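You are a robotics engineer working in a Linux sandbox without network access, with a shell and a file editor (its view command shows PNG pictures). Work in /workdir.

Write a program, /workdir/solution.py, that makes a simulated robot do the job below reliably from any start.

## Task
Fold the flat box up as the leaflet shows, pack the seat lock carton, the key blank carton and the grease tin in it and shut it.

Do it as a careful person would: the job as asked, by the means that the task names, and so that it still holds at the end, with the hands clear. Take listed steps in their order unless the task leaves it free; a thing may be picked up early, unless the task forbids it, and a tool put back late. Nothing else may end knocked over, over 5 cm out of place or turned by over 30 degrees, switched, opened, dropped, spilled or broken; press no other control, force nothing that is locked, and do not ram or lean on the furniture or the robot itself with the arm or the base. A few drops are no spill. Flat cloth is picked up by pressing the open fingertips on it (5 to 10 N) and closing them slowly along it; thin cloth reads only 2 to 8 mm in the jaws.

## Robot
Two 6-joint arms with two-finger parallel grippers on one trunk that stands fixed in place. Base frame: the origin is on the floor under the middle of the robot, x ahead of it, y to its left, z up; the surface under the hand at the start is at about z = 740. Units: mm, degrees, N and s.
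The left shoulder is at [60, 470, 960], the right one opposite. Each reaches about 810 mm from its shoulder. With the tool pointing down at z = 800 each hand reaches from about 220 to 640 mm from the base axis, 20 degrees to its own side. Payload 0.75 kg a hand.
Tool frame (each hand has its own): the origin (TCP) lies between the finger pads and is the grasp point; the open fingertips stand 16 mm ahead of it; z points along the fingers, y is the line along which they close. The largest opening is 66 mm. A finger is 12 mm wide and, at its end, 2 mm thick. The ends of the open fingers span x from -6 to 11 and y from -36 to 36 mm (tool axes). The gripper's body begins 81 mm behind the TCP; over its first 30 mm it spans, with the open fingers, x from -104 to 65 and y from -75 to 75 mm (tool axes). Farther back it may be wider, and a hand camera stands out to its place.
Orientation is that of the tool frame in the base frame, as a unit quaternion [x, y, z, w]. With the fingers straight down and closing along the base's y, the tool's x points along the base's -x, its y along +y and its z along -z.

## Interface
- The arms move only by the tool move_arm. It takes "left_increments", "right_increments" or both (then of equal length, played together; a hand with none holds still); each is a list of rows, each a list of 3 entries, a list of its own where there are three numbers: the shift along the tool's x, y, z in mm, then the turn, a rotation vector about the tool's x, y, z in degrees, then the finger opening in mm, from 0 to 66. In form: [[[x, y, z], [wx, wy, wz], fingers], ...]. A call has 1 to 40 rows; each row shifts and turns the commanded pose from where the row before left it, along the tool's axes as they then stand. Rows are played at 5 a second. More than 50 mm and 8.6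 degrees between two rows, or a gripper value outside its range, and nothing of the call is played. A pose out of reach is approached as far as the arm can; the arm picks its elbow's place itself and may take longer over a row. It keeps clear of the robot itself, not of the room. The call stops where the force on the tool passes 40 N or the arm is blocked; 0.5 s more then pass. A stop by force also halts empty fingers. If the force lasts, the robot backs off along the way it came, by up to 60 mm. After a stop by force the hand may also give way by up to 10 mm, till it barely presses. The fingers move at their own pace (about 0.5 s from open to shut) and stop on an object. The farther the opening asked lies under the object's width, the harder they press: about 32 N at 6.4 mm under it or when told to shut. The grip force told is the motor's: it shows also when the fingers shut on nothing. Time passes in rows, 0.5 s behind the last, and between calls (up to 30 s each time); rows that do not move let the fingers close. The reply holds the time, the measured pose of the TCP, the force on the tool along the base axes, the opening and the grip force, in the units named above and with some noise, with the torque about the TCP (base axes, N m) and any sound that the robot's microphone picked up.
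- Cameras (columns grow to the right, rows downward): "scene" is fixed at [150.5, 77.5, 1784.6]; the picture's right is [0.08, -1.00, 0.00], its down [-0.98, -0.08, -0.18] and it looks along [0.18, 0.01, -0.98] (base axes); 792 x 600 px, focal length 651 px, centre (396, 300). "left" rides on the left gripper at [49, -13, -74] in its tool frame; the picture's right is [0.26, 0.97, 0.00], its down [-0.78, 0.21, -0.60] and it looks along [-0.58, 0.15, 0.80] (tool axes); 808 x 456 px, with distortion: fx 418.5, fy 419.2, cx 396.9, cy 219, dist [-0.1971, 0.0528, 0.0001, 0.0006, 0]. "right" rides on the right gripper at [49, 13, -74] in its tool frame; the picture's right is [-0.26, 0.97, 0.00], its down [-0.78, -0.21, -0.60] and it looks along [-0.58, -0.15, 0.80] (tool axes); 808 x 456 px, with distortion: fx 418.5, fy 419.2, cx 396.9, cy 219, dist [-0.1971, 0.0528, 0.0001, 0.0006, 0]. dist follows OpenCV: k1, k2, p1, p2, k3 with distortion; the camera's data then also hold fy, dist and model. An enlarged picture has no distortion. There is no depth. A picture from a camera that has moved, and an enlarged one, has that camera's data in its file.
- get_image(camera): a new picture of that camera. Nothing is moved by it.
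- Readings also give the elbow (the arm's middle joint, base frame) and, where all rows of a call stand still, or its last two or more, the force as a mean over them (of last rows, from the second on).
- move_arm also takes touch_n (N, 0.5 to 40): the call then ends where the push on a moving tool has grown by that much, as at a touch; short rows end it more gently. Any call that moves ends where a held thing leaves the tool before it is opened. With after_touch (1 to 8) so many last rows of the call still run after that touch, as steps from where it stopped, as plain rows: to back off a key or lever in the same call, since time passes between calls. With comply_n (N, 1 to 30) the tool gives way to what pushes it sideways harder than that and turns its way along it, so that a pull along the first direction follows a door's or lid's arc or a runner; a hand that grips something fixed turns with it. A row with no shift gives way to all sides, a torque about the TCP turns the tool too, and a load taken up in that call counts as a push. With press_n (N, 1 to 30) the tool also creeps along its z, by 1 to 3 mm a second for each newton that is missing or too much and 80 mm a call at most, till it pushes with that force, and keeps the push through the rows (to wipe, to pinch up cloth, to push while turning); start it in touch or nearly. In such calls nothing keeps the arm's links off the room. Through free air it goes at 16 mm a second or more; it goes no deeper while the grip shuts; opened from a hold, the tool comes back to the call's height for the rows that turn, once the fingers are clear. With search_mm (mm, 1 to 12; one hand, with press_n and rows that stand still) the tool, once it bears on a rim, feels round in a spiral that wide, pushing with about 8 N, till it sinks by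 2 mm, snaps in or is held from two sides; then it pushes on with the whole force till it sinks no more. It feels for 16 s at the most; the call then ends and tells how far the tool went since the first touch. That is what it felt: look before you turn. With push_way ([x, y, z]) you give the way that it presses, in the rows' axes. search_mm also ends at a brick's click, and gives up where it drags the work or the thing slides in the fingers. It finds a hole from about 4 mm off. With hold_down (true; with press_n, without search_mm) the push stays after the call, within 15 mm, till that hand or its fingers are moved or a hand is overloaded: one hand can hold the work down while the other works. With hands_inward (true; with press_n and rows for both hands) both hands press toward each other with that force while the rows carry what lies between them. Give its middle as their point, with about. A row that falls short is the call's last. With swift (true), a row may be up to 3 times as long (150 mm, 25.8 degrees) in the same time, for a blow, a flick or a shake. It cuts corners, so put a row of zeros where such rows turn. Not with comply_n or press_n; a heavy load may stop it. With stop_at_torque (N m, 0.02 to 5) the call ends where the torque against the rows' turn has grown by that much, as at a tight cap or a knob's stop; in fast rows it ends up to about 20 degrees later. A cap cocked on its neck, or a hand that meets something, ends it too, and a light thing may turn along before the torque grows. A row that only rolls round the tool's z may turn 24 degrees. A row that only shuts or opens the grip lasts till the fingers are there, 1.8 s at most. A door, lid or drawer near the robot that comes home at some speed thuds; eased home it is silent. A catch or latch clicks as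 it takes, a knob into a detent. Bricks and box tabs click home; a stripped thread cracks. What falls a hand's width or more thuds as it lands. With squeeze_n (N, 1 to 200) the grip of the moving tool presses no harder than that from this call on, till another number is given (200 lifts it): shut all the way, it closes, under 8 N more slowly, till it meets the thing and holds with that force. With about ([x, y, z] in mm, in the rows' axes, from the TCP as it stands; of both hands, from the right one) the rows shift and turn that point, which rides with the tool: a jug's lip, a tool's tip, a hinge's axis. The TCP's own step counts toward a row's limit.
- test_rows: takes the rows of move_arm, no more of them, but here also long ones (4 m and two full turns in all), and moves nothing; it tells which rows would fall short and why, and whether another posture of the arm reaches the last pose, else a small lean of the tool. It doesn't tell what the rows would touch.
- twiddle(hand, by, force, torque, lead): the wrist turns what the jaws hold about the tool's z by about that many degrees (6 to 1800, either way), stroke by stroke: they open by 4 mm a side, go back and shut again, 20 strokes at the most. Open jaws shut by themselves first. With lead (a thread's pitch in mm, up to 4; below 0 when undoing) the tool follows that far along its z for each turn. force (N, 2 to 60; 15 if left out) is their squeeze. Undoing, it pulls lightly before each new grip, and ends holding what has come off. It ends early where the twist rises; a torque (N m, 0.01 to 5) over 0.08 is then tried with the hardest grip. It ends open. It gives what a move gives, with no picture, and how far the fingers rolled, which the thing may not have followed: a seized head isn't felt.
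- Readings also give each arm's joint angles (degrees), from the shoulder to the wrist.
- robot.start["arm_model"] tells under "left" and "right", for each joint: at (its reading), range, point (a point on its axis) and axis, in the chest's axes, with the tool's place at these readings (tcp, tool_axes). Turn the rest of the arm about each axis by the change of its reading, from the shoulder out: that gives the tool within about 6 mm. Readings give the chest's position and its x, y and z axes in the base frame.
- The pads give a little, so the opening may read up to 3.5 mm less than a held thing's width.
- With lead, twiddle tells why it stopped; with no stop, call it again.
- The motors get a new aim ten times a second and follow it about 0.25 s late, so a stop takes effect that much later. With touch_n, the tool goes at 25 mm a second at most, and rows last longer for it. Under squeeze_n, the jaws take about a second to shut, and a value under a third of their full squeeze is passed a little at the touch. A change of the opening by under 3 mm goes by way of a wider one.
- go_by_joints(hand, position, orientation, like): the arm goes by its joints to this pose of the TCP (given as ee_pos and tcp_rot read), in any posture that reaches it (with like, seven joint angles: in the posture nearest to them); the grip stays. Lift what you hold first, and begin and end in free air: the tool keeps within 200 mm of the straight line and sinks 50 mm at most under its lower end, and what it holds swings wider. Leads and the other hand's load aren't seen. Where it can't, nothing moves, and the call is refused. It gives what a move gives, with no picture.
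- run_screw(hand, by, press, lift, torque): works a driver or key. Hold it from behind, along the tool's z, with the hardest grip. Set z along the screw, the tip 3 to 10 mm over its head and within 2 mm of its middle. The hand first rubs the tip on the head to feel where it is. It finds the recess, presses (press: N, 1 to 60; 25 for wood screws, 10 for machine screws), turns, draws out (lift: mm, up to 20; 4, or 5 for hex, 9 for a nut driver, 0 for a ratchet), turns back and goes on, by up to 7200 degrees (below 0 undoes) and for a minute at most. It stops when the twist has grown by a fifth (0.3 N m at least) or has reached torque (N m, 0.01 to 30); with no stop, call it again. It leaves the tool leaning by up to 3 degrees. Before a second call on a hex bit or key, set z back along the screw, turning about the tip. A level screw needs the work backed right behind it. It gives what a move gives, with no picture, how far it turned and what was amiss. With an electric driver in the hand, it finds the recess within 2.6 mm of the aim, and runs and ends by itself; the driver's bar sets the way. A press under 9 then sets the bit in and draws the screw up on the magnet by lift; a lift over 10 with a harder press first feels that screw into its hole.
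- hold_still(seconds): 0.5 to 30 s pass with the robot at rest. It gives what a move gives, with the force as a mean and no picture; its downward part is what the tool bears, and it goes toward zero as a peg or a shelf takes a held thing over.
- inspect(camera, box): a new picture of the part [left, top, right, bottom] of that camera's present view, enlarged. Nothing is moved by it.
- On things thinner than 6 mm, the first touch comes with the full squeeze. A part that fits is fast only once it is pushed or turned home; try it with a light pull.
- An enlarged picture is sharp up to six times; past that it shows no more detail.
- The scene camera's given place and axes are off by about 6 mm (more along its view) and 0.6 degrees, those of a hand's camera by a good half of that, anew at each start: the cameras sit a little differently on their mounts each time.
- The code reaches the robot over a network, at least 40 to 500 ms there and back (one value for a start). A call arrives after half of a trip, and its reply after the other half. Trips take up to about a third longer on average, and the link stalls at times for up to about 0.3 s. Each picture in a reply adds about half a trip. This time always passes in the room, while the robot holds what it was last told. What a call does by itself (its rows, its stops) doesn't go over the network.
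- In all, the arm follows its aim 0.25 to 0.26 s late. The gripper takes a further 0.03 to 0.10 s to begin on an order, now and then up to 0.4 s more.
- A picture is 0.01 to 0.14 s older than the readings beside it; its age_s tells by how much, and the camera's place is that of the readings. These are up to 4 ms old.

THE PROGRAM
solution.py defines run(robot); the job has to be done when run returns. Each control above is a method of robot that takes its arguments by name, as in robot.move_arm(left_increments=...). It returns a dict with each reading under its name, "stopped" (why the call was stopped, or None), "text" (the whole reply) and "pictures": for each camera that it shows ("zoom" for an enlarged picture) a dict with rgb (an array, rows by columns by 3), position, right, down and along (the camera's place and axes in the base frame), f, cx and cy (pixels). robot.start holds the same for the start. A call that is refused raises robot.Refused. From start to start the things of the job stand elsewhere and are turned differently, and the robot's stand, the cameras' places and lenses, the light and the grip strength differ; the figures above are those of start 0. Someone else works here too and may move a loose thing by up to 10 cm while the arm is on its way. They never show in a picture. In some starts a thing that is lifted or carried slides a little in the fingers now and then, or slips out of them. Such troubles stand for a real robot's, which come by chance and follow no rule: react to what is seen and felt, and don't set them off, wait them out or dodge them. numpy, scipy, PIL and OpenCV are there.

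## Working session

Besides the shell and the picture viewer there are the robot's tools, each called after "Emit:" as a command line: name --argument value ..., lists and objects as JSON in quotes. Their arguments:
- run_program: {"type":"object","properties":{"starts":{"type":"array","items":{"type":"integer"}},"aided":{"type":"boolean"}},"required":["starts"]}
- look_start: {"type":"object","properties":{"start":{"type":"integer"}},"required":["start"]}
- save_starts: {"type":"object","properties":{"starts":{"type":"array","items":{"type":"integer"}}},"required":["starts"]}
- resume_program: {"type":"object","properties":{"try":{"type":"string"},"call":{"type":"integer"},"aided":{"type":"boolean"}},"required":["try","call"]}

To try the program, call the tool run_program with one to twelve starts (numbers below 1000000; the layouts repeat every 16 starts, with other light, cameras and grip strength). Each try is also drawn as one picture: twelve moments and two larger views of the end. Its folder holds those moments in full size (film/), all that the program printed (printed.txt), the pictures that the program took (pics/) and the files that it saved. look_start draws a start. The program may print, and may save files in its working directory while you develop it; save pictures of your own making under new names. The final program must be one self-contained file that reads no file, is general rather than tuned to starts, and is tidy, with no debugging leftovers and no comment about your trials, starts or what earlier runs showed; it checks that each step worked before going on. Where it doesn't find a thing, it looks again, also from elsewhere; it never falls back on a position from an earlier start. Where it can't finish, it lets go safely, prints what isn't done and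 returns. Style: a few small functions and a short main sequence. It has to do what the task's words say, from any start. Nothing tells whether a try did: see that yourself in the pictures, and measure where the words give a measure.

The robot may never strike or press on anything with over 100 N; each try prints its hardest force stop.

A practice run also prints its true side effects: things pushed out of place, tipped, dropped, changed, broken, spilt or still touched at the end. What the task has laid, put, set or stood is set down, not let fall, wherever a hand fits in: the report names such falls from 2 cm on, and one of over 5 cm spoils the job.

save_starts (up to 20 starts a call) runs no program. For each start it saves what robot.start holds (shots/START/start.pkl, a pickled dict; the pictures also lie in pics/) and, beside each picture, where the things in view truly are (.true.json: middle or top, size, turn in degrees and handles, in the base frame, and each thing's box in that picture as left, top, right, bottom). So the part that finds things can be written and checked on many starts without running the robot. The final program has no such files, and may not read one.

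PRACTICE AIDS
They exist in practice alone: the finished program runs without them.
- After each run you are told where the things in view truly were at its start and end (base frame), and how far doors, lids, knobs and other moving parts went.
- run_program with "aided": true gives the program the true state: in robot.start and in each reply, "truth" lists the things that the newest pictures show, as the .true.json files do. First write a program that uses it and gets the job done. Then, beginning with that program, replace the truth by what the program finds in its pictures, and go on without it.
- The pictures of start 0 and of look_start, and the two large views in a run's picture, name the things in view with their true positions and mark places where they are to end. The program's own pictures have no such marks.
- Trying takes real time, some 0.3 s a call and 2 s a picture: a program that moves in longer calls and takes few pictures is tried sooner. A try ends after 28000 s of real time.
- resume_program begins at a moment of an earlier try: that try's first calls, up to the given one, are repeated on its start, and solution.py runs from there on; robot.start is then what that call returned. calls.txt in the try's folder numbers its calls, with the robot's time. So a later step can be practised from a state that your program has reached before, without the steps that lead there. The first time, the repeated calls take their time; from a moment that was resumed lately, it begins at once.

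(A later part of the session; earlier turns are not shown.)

View /workdir/pics/m.png

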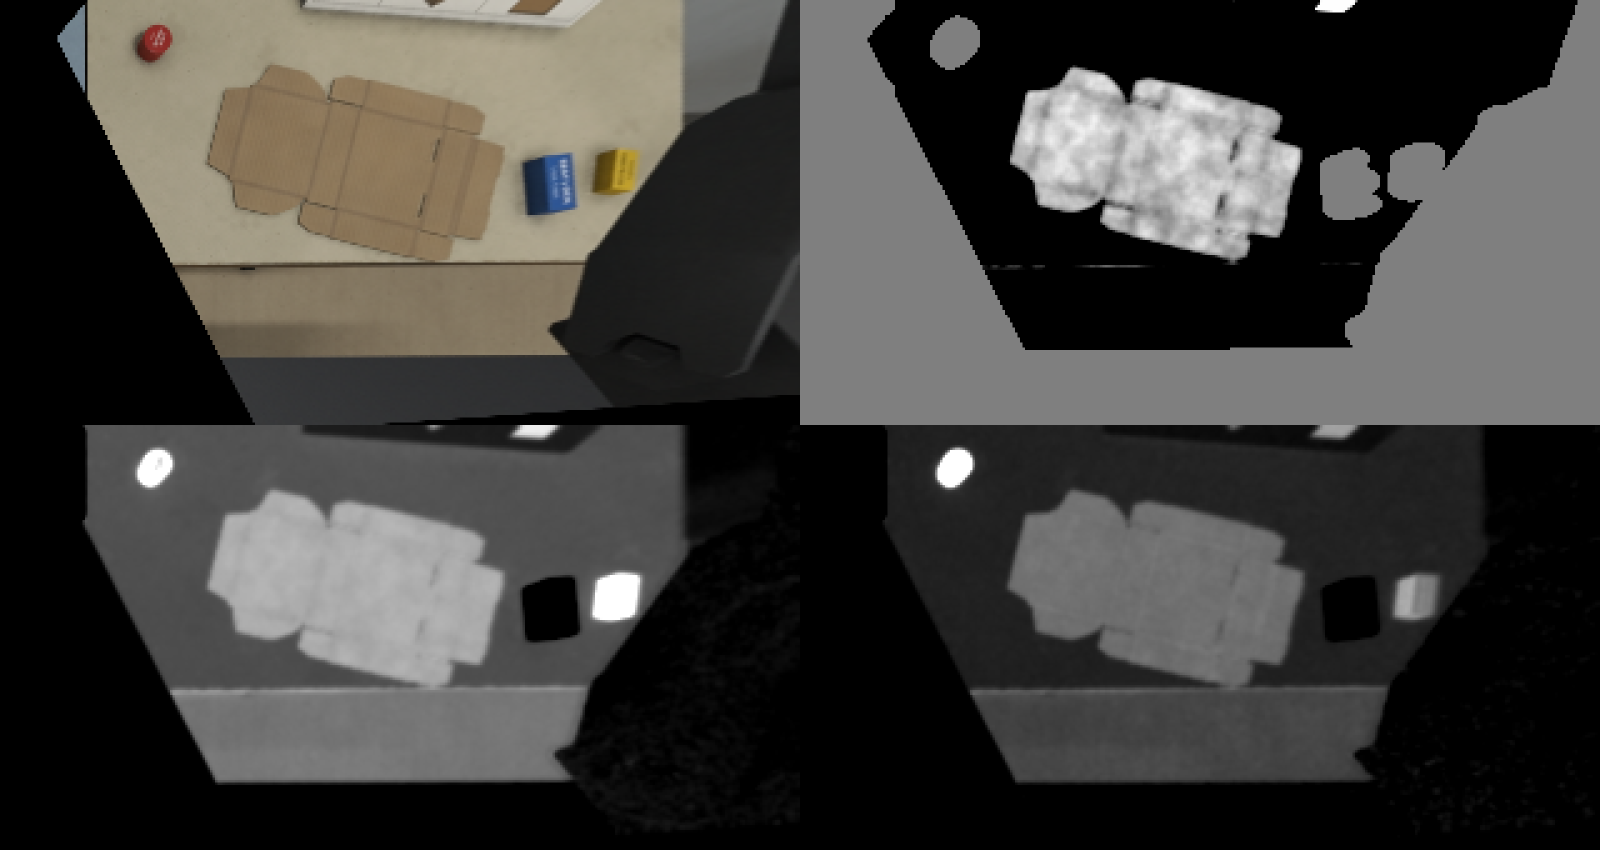

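```bash
cd /workdir; wc src/*.py
```

```text
  280  1702 13518 src/a_arms.py
  396  2317 19571 src/b_vision.py
  466  2810 22412 src/c_job.py
  370  2901 19766 src/d_skills.py
  116   546  4779 src/e_main.py
  132   627  9480 src/z_dev.py
 1760 10903 89526 total
```

```bash
cd /workdir; cat src/c_job.py
```

```text
# ------------------------------------------------------------------------------------- working at the box

FRONT, LID = -1, 1  # the two ends of the box, and the hands that stand there
WORK_X = 390
TRAY_Y, LID_Y, PACK_Y = 10, -120, -5  # where along its own y the box lies while these are worked on
SLACK = np.array([10, 15, 5])  # how far the box's x, y and yaw may be off that place
WORK_AREAS = ((160, -200, 250), (75, -310, 310))  # half width and ends of what box and hands take up on the table


def along(end, lean):
    """Tool axes with the fingers closing along x and the hand leaning toward its own shoulder."""
    return turn(-end * lean * X) @ turn(-end * 90 * Z) @ DOWN


def across(lean):
    """Tool axes with the fingers closing along y and pointing toward +y by an angle."""
    return turn(lean * X) @ DOWN


def tip(point, axes, width=0, finger=0, force=ZERO, toward=-Z, inset=0):
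    """The way that puts a fingertip (-1 or 1; 0 for the middle) on a point, with its corner that leads."""
    point = np.array(point, float)
    corner = TIP + [5 * np.clip(8 * axes[:, 0] @ toward, -1, 1), finger * width / 2, -inset]
    return Way(point - axes @ corner, axes, width, np.array(force, float), point)


def waiting(arm):
    """Poses high up and to the side, in which a hand is out of the way."""
    return [Way(np.array([x, y * arm.side, z], float), turn(-pitch * Y) @ along(arm.side, 0), 66)
            for x, y, z, pitch in ((330, 470, 1130, 0), (450, 600, 1130, 0), (420, 470, 1380, 60))]


class Job(Rig):
    """The rig together with what is known of the box. One hand may hold the box down while the other works."""

    def __init__(self, robot):
        super().__init__(robot)
        self.stand = Stand()
        self.scene = pinhole(robot.start["pictures"]["scene"])
        self.box = None
        self.locked = set()  # panels that can no longer move
        self.packed = set()  # names of the items that have been set into the box
        self.holder = self.hold_way = None

    def arm(self, end):
        return self.arms[end * self.box.lid < 0]

    def headroom(self):
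        """A height at which the hands pass over the box."""
        return 130 if self.box is None else max(130, self.box.rim()[0][:, 2].max() - TABLE + 70)

    def reach(self, end, way):
        self.travel(self.arm(end), self.box.world(way), self.headroom())

    def move(self, end, way, step=22):
        self.go(self.arm(end), self.box.world(way), step)

    def shift(self, end, vector):
        self.go(self.arm(end), self.arm(end).way.moved(self.box.axes @ vector))

    def work(self, end, ways):
        """Plays ways given in box axes. The holding hand pushes back, so that the box stays put."""
        ways = [self.box.world(way) for way in ways]
        paths = {self.arm(end): ways}
        if self.holder:
            paths[self.holder] = [self.hold_way._replace(force=self.hold_way.force - way.force * [.5, .5, 0])
                                  for way in ways]
        self.play(paths)

    def hold(self, end, way, force):
        """Presses the box down with one hand."""
        self.reach(end, way.moved(6 * Z))
        self.work(end, [way._replace(force=-share * force * Z) for share in (0, .35, .7, 1)])
        self.keep_holding(end)
        self.holder.heading *= 0.4  # friction would otherwise count toward the force at which the robot stops

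    def keep_holding(self, end):
        self.holder, self.hold_way = self.arm(end), self.arm(end).way

    def confirm(self, expected=None):
        """Checks that the box is still under the holding hand."""
        before = self.box
        self.look(expected)
        if np.linalg.norm(self.box.origin - before.origin) > 20:
            raise Setback("the box has moved")

    def release(self):
        arm, way, self.holder = self.holder, self.hold_way, None
        if arm:
            self.play({arm: [way._replace(force=share * way.force) for share in (.6, .2, -.1)]})
            self.go(arm, way.moved(70 * Z))

    def withdraw(self):
        """Gets both hands off the box after a setback, the holding one last."""
        for arm in self.arms:
            if arm is not self.holder and arm.way.place[2] < TABLE + 150:
                free = arm.way.moved(ZERO)._replace(width=max(arm.way.width, 30))
                for ways in ([free, free], line(free, free.moved(15 * Z - 45 * free.axes[:, 2]))):
                    self.send_rows([row for way in ways for row in rows_for({arm: way})])
        self.release()

    def send(self, ways):
        """Takes arms to poses high over the table."""
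        paths = {}
        for arm, way in ways.items():
            path = route(arm.way, way, self.headroom())
            path += line(path[-1], way)
            if arm.margin(path) < 0:
                rise = line(arm.way, arm.way.at_least(self.headroom()))
                if arm.margin(rise) > 0:
                    self.glide({arm: rise})
                arm.commanded = arm.command(way)
                self.resume(arm)
            elif np.linalg.norm(arm.way.place - way.place) > 1:
                paths[arm] = path
        if paths:
            self.glide(paths)
        for arm in ways:
            if arm.unsure and not self.holder:
                self.resume(arm)

    def park(self):
        self.send({arm: waiting(arm)[0] for arm in self.arms})

    def shoot(self, mount):
        return Shot(mount, self.ask(self.robot.get_image, camera=mount.name)["pictures"][mount.name], self.reading)

    def overview(self, points, control, **arguments):
        """A picture by the scene camera. A free arm that would hide some points from it steps aside meanwhile."""
        before, eye = {arm: arm.way for arm in self.arms if arm is not self.holder}, self.scene[1].place
        self.send({arm: min(way, *waiting(arm), key=lambda option: max(0.15, arm.hides(option, eye, points)))
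                   for arm, way in before.items()})
        (picture,) = self.ask(control, camera="scene", **arguments)["pictures"].values()
        self.send(before)
        return Shot(self.stand, picture, self.reading)

    def table_view(self):
        self.park()
        return self.overview(np.array(list(product(range(280, 640, 40), range(-540, 541, 40), [TABLE]))),
                             self.robot.get_image)

    def close_up(self):
        """An enlarged picture of the box by the scene camera."""
        rgb, camera = self.scene
        pixels, size = camera.project(self.box.rim()[0]), np.array(rgb.shape[1::-1])
        half = size / 2 * min(1, ((np.ptp(pixels, axis=0) + 70) / size).max())
        middle = np.clip((pixels.min(0) + pixels.max(0)) / 2, half, size - half)
        part = np.r_[middle - half, middle + half].round().tolist()
        return self.overview(self.box.rim()[0], self.robot.inspect, box=part)

    def look(self, expected=None):
        """Fits the box anew to the scene camera's view and the free hands', with some panels' expected angles."""
        free = [arm for arm in self.arms if arm is not self.holder]
        for height, swing in ((190, 30), (190, 30), (280, 60), (340, 90)):
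            self.send({arm: Way(np.array([300, 300 * arm.side, TABLE + height]), along(arm.side, 8), 66)
                       for arm in free})
            views = [self.close_up()] + [self.shoot(arm) for arm in free]
            box = find_folds(views, self.box, expected) if expected else self.box
            spotted = locate(views, box, swing)[0]
            jump = np.linalg.norm(spotted.origin - box.origin) + 2 * abs(spotted["yaw"] - box["yaw"])
            if jump > 25:
                self.box = self.box.changed({name: spotted[name] for name in ("x", "y", "yaw")})
                continue
            loose = [name for name in PANELS if box[name] > 0 and name not in self.locked]
            box, agreeing = fit_box(views, spotted if jump > 8 else box, loose)
            if agreeing >= 30:
                self.box = box
                return
        raise Unfinished("the box cannot be made out")

    def survey(self):
        """Views of the whole table, one after another from different places."""
        if self.packed:
            arm = self.arm(FRONT)
            self.send({arm: arm.aiming(along(arm.side, -5), self.box.origin, 280)})
            yield self.shoot(arm)
        yield self.table_view()
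        for y in (300, 480, 130):
            self.send({arm: Way(np.array([300, y * arm.side, 1020.]), turn(15 * Y) @ DOWN, 66) for arm in self.arms})
            yield from map(self.shoot, (*self.arms, self.stand))


def find_blank(job):
    """Finds the flat blank with the scene camera."""
    for view in job.survey():
        if view.mount is job.stand:
            guesses = [Box(lid, {"x": 410, "y": 0}) for lid in (1, -1)]
            job.box, share = max((locate([view], guess, 90) for guess in guesses), key=lambda found: found[1])
            if share > 0.6:
                return
    raise Unfinished("the flat box was not found")


def viewpoints(arm, box):
    """Poses, with the wrist turned every way, from which the arm's camera sees the blank."""
    home = np.array([300, 300 * arm.side, 950])
    for lean, roll, pitch, distance, offset in (
            (0, 0, 25, 400, 60), (0, 45, 15, 340, 130), (0, 90, 15, 300, 40), (0, 130, 20, 330, 100),
            (25, 90, 0, 330, -40), (10, 90, 0, 380, 60), (35, 60, 15, 300, 0), (25, 0, 0, 280, 100),
            (0, -45, 15, 300, 150), (-12, 0, 0, 270, 120), (10, 20, -8, 340, 0)):
        axes = turn(-arm.side * lean * X) @ turn(-arm.side * roll * Z) @ turn(pitch * Y) @ DOWN
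        place = arm.aiming(axes, box.origin + 55 * box.axes[:, 1] + offset * arm.side * Y, distance).place
        way = Way(np.clip(place, (250, -500, TABLE + 100), (440, 500, 1100)), axes, 66)
        for _ in range(20):
            if arm.margin(line(arm.way, way)) > 3:
                yield way
                break
            way = way.moved(0.15 * (home - way.place))


def sight(job, shot, sightings, reaches):
    """Adds a shot of the blank to the sightings and fits its mount again."""
    outline = locate([shot], job.box, 9)[0]
    for reach in reaches:
        sightings[shot] = find_edges(shot, outline, reach)
        related = {other: edges for other, edges in sightings.items() if other.mount in (job.stand, shot.mount)}
        outline = job.box = adjust(related, job.box, reach / 3)


def calibrate(job):
    """Learns the errors of both arms and of all cameras from views of the flat blank."""
    for _ in range(3):
        find_blank(job)
        sightings = {}
        sight(job, job.close_up(), sightings, (16, 8, 4))
        for arm in job.arms:
            for way in viewpoints(arm, job.box):
                job.go(arm, way, 30)
                sight(job, job.shoot(arm), sightings, (16, 8, 4))
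            job.park()
        for _ in range(2):
            sightings = {shot: find_edges(shot, job.box, 4) for shot in sightings}
            job.box = adjust(sightings, job.box, 1)
        last = job.close_up()
        sightings[last] = find_edges(last, job.box, 4)
        good = [shot.mount for shot, edges in sightings.items()
                if (abs(edges.misses(shot.camera, job.box)) < 1.5).sum() > 40]
        if good.count(job.stand) == 2 and all(good.count(arm) >= 8 for arm in job.arms):
            return
    raise Unfinished("the arms could not be calibrated")


# ------------------------------------------------------------------------------------------ moving things

def search(job, items):
    """Finds some items, looking from one place after another."""
    found = dict.fromkeys(items)
    for view in job.survey():
        found = {item: seen or find_item(view, item) for item, seen in found.items()}
        if all(found.values()):
            return list(found.values())
    raise Unfinished(" and ".join(f"the {item.name}" for item in items if not found[item]) + " cannot be found")


def grasp_way(item, yaw, lean):
    """The open hand round an item, with the fingertips a little below its middle."""
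    axes = turn(yaw * Z) @ turn(lean * Y) @ DOWN
    return Way(item.place + item.size[2] / 2 * Z - axes @ (TIP - 4 * Z), axes, min(66, item.size[1] + 24))


def peering(way):
    """A pose from which the hand's camera sees what a grasp would take."""
    return way.moved(way.axes @ (35, 0, -75)).at_least(80)._replace(width=66)


def carry_height(job, start, end):
    """The height of the TCP at which a held item passes just over what lies on its way."""
    rim = job.box.rim()[0]
    track = np.linspace(start.place, end.place, 20)
    near = np.linalg.norm((rim[:, None] - track)[..., :2], axis=-1).min(1) < 70
    return rim[near, 2].max(initial=TABLE + 25) - TABLE + 36


def hand_room(box, way):
    """How far the gripper's body keeps from the raised card and from the robot's own platform."""
    body = np.array([(-104, 0, -84), (62, 0, -68), (0, 75, -78), (0, -75, -78), (-50, 0, -84)]) @ way.axes.T + way.place
    to_card = np.linalg.norm(box.rim()[0][:, None] - body, axis=-1).min() - 25
    return min(to_card, np.maximum(body[:, 0] - 190, body[:, 2] - 865).min())


def plan_transfer(job, item, goals):
    """The arm and hand poses for moving an item that keep farthest from all limits, or None."""
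    plans = []
    yaws = range(0, 360, 30) if item.round else (item.yaw, item.yaw + 180)
    for lean in (0, -10, 10, -20, 20, -30, 30, -40, 40):
        if plans and max(plan[0] for plan in plans) > 10 - 0.25 * abs(lean):
            break
        for arm, goal, yaw, flip in product(job.arms, goals, yaws, (0, 180)):
            start, end = grasp_way(item, yaw, lean), grasp_way(goal, goal.yaw + flip, lean)
            if min(arm.margin([way]) for way in (start, end, peering(start))) > 0:
                paths = (route(arm.way, peering(start), job.headroom()) + line(peering(start), start),
                         route(start, end, carry_height(job, start, end)) + [end, end.at_least(job.headroom())])
                margin = min(*map(arm.margin, paths), hand_room(job.box, start), hand_room(job.box, end), 10)
                swing = np.linalg.norm(turn_vector(start.axes.T @ end.axes))
                plans += [(margin - 0.25 * abs(lean) - 0.01 * swing, arm, start, end)] * int(margin > 0)
    return max(plans, key=lambda plan: plan[0])[1:] if plans else None


def set_down(job, arm, item, way, height):
    way = way._replace(width=0)
    job.travel(arm, way.moved(Z), height, carrying=True)
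    job.play({arm: [way.moved(-Z)]}, carrying=True)
    if arm.measured(job.reading)[2] > way.place[2] + 10:
        raise Setback(f"something is in the way of the {item.name}")
    job.grip(arm, item.size[1] + 6)
    job.go(arm, way.moved(70 * Z)._replace(width=item.size[1] + 6), 18)


def transfer(job, item, goals):
    """Has a close look at an item and moves it to one of some goals. If it cannot get there, it is put back."""
    for _ in range(4):
        plan = plan_transfer(job, item, goals)
        if not plan:
            raise Setback(f"no arm can take the {item.name} there")
        arm, start, end = plan
        job.travel(arm, peering(start), job.headroom())
        seen = find_item(job.shoot(arm), item)
        if not seen:
            raise Setback(f"the {item.name} is gone")
        swing = 0 if item.round else (seen.yaw - item.yaw + 90) % 180 - 90
        shift, item = seen.place - item.place, seen
        if np.linalg.norm(shift) < 10 and abs(swing) < 8:
            break
    else:
        raise Setback(f"the {item.name} does not lie still")
    start = Way(start.place + shift, turn(swing * Z) @ start.axes, start.width)
    job.travel(arm, start, start.place[2] - TABLE + 40)
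    if not -6 < job.grip(arm, 0, squeeze=15) - item.size[1] < 3:
        job.grip(arm, start.width)
        raise Setback(f"missed the {item.name}")
    try:
        set_down(job, arm, item, end, carry_height(job, start, end))
    except Setback:
        if item.size[1] - 6 < job.reading[arm.name + "_width"] < item.size[1] + 3:
            set_down(job, arm, item, start, carry_height(job, start, end))
        raise


def between(box, goal, share):
    return box.changed({name: box[name] + share * (goal[name] - box[name]) for name in ("x", "y", "yaw")})


def bare_table(top, things):
    """The even stretches of the table's colour that lie round some things, and so end at the table's edges."""
    rings = [grown(thing, 14) & ~grown(thing, 3) & top.clear for thing in map(top.covered, things)]
    tones = np.stack([top.tan, top.red - top.green, top.green], -1)
    alike = abs(tones - np.median(tones[np.any(rings, 0)], axis=0)) < (0.09, 0.04, 0.4)
    even = cv2.morphologyEx(tones, cv2.MORPH_GRADIENT, disc(1)) < (0.06, 0.04, 0.07)
    stretches = ndimage.label(ndimage.binary_opening((alike & even).all(-1)))[0]
    chosen = [np.bincount(stretches[ring & (stretches > 0)], minlength=1).argmax() for ring in rings]
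    return ndimage.binary_closing(np.isin(stretches, chosen) & (stretches > 0))


def station(job, y):
    """The box square to the robot, at some y of its own."""
    return job.box.changed({"x": WORK_X, "y": y * job.box.lid, "yaw": 0})


def work_area(job, top, y):
    """What the box covers on its way to a station, and what the hands take up round it."""
    solids = [corners for share in np.linspace(0, 1, 8) for corners in between(job.box, station(job, y), share).slabs()]
    areas = [np.array([(WORK_X + x, end * job.box.lid, TABLE) for x in (-half, half) for end in ends])
             for half, *ends in WORK_AREAS]
    return top.covered(solids + areas)


def free_spots(job, top, item, y):
    """Some places for an item on bare table, off the work area, as near the middle as they come."""
    free = bare_table(top, (job.box.slabs(), [item.corners()])) | grown(top.covered([item.corners()]), 4)
    room = np.ones(((item.size[0] + 24) // 4, (item.size[1] + 36) // 4), np.uint8)
    fits = cv2.erode(np.uint8(free & ~grown(work_area(job, top, y), 4)), room, borderValue=0)
    places = top.camera.on_plane(np.argwhere(fits)[:, ::-1].astype(float), TABLE)
    places = places[places[:, 0] > WORK_X]
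    order = np.linalg.norm(places - (450, np.copysign(270, item.place[1]), TABLE), axis=1).argsort()
    return [item._replace(place=place, yaw=0.0) for place in places[order[:40:13]]]


def make_room(job, y):
    """Puts aside the goods that lie in the work area."""
    for _ in range(8):
        top = job.table_view().from_above()
        taken = grown(work_area(job, top, y), 2)
        goods = search(job, [item for item in ITEMS if item.name not in job.packed])
        hindering = [item for item in goods if (top.covered([item.corners()]) & taken).any()]
        if not hindering:
            return
        try:
            transfer(job, hindering[0], free_spots(job, top, hindering[0], y))
        except Setback as setback:
            print(f"Putting the {hindering[0].name} aside: {setback}")
            job.withdraw()
    raise Unfinished("no room could be made for the box")


def slide(job, goal):
    """Slides the blank with a fingertip of each hand on it. They keep far from their shoulders, or they would jam."""
    box, middle = job.box, between(job.box, goal, 0.5)
    x, y = np.clip(middle.axes.T @ (WORK_X * X - middle.origin), (-40, -60, 0), (40, 170, 0))[:2]

    def finger(end, share, press, friction=0.0, height=0):
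        spot = np.array([x, y + 85 * end, CARD + height])
        here, ahead = between(box, goal, share), between(box, goal, share + 0.01)
        heading = unit(here.axes.T @ (ahead.origin + ahead.axes @ spot - here.origin) - spot)
        return here.world(tip(spot, along(end, 18), force=press * (friction * heading - Z)))

    for end in (FRONT, LID):
        job.travel(job.arm(end), finger(end, 0, 0, 0, 6), job.headroom())
    rows = [(0, 0), (0, 5), (0, 10), *((share, 10, 0.7) for share in stages(box, goal, 10)), (1, 10), (1, 5), (1, -1),
            (1, 0, 0, 8), (1, 0, 0, 40)]
    job.play({job.arm(end): [finger(end, *row) for row in rows] for end in (FRONT, LID)})


def stages(box, goal, step):
    """Shares of the way to a goal, about a step apart."""
    length = np.linalg.norm(goal.origin - box.origin) + 3 * abs(goal["yaw"] - box["yaw"])
    return np.linspace(0, 1, 2 + int(length / step))


def round_side(sign, end, lean, slant):
    """The open fingers round a raised side."""
    return tip(81.5 * sign * X + 32 * raised(sign * X, 90 - slant), turn(slant * sign * Y) @ along(end, lean), 50)


def plan_drag(job, goal):
    """The arm and its path for drawing the box along by a raised side, or None."""
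    plans = []
    for arm, (side, sign), lean in product(job.arms, SIDES.items(), (0, 15, 30, 40)):
        way = round_side(sign, arm.side * job.box.lid, lean, 0 if job.locked else 10)
        path = [between(job.box, goal, share).world(way) for share in stages(job.box, goal, 15)]
        whole = route(arm.way, path[0], job.headroom()) + path + [path[-1].at_least(job.headroom())]
        margin = min(arm.margin(whole), hand_room(job.box, path[0]), hand_room(goal, path[-1]), 10)
        if job.box[side + " side"] > 50 and margin > 0:
            plans.append((margin - 0.1 * lean, arm, path))
    return max(plans, key=lambda plan: plan[0])[1:] if plans else None


def drag(job, arm, path):
    job.travel(arm, path[0], job.headroom())
    try:
        job.grip(arm, 0, squeeze=12)
        job.play({arm: [way._replace(width=0) for way in path]})
    finally:
        job.grip(arm, 40)
    job.go(arm, arm.way.moved(45 * Z))


def bring(job, y, slack=SLACK):
    """Brings the box to a station, where both hands reach the next fold."""
    for _ in range(6):
        if (np.abs([station(job, y)[name] - job.box[name] for name in ("x", "y", "yaw")]) < slack).all():
            return
        make_room(job, y)
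        job.look()
        goal = between(job.box, station(job, y), min(1, 40 / max(1, abs(job.box["yaw"]))))
        plan = plan_drag(job, goal)
        if plan:
            drag(job, *plan)
        else:
            goal = between(job.box, goal, 110 / max(110, np.linalg.norm(goal.origin - job.box.origin)))
            lead = np.clip((goal["yaw"] - job.box["yaw"]) / 2, -4, 4)  # the blank turns less than the hands do
            slide(job, goal.changed({"yaw": goal["yaw"] + lead}))
        job.box = goal
        job.look()
    raise Setback("the box does not go to its place")
```

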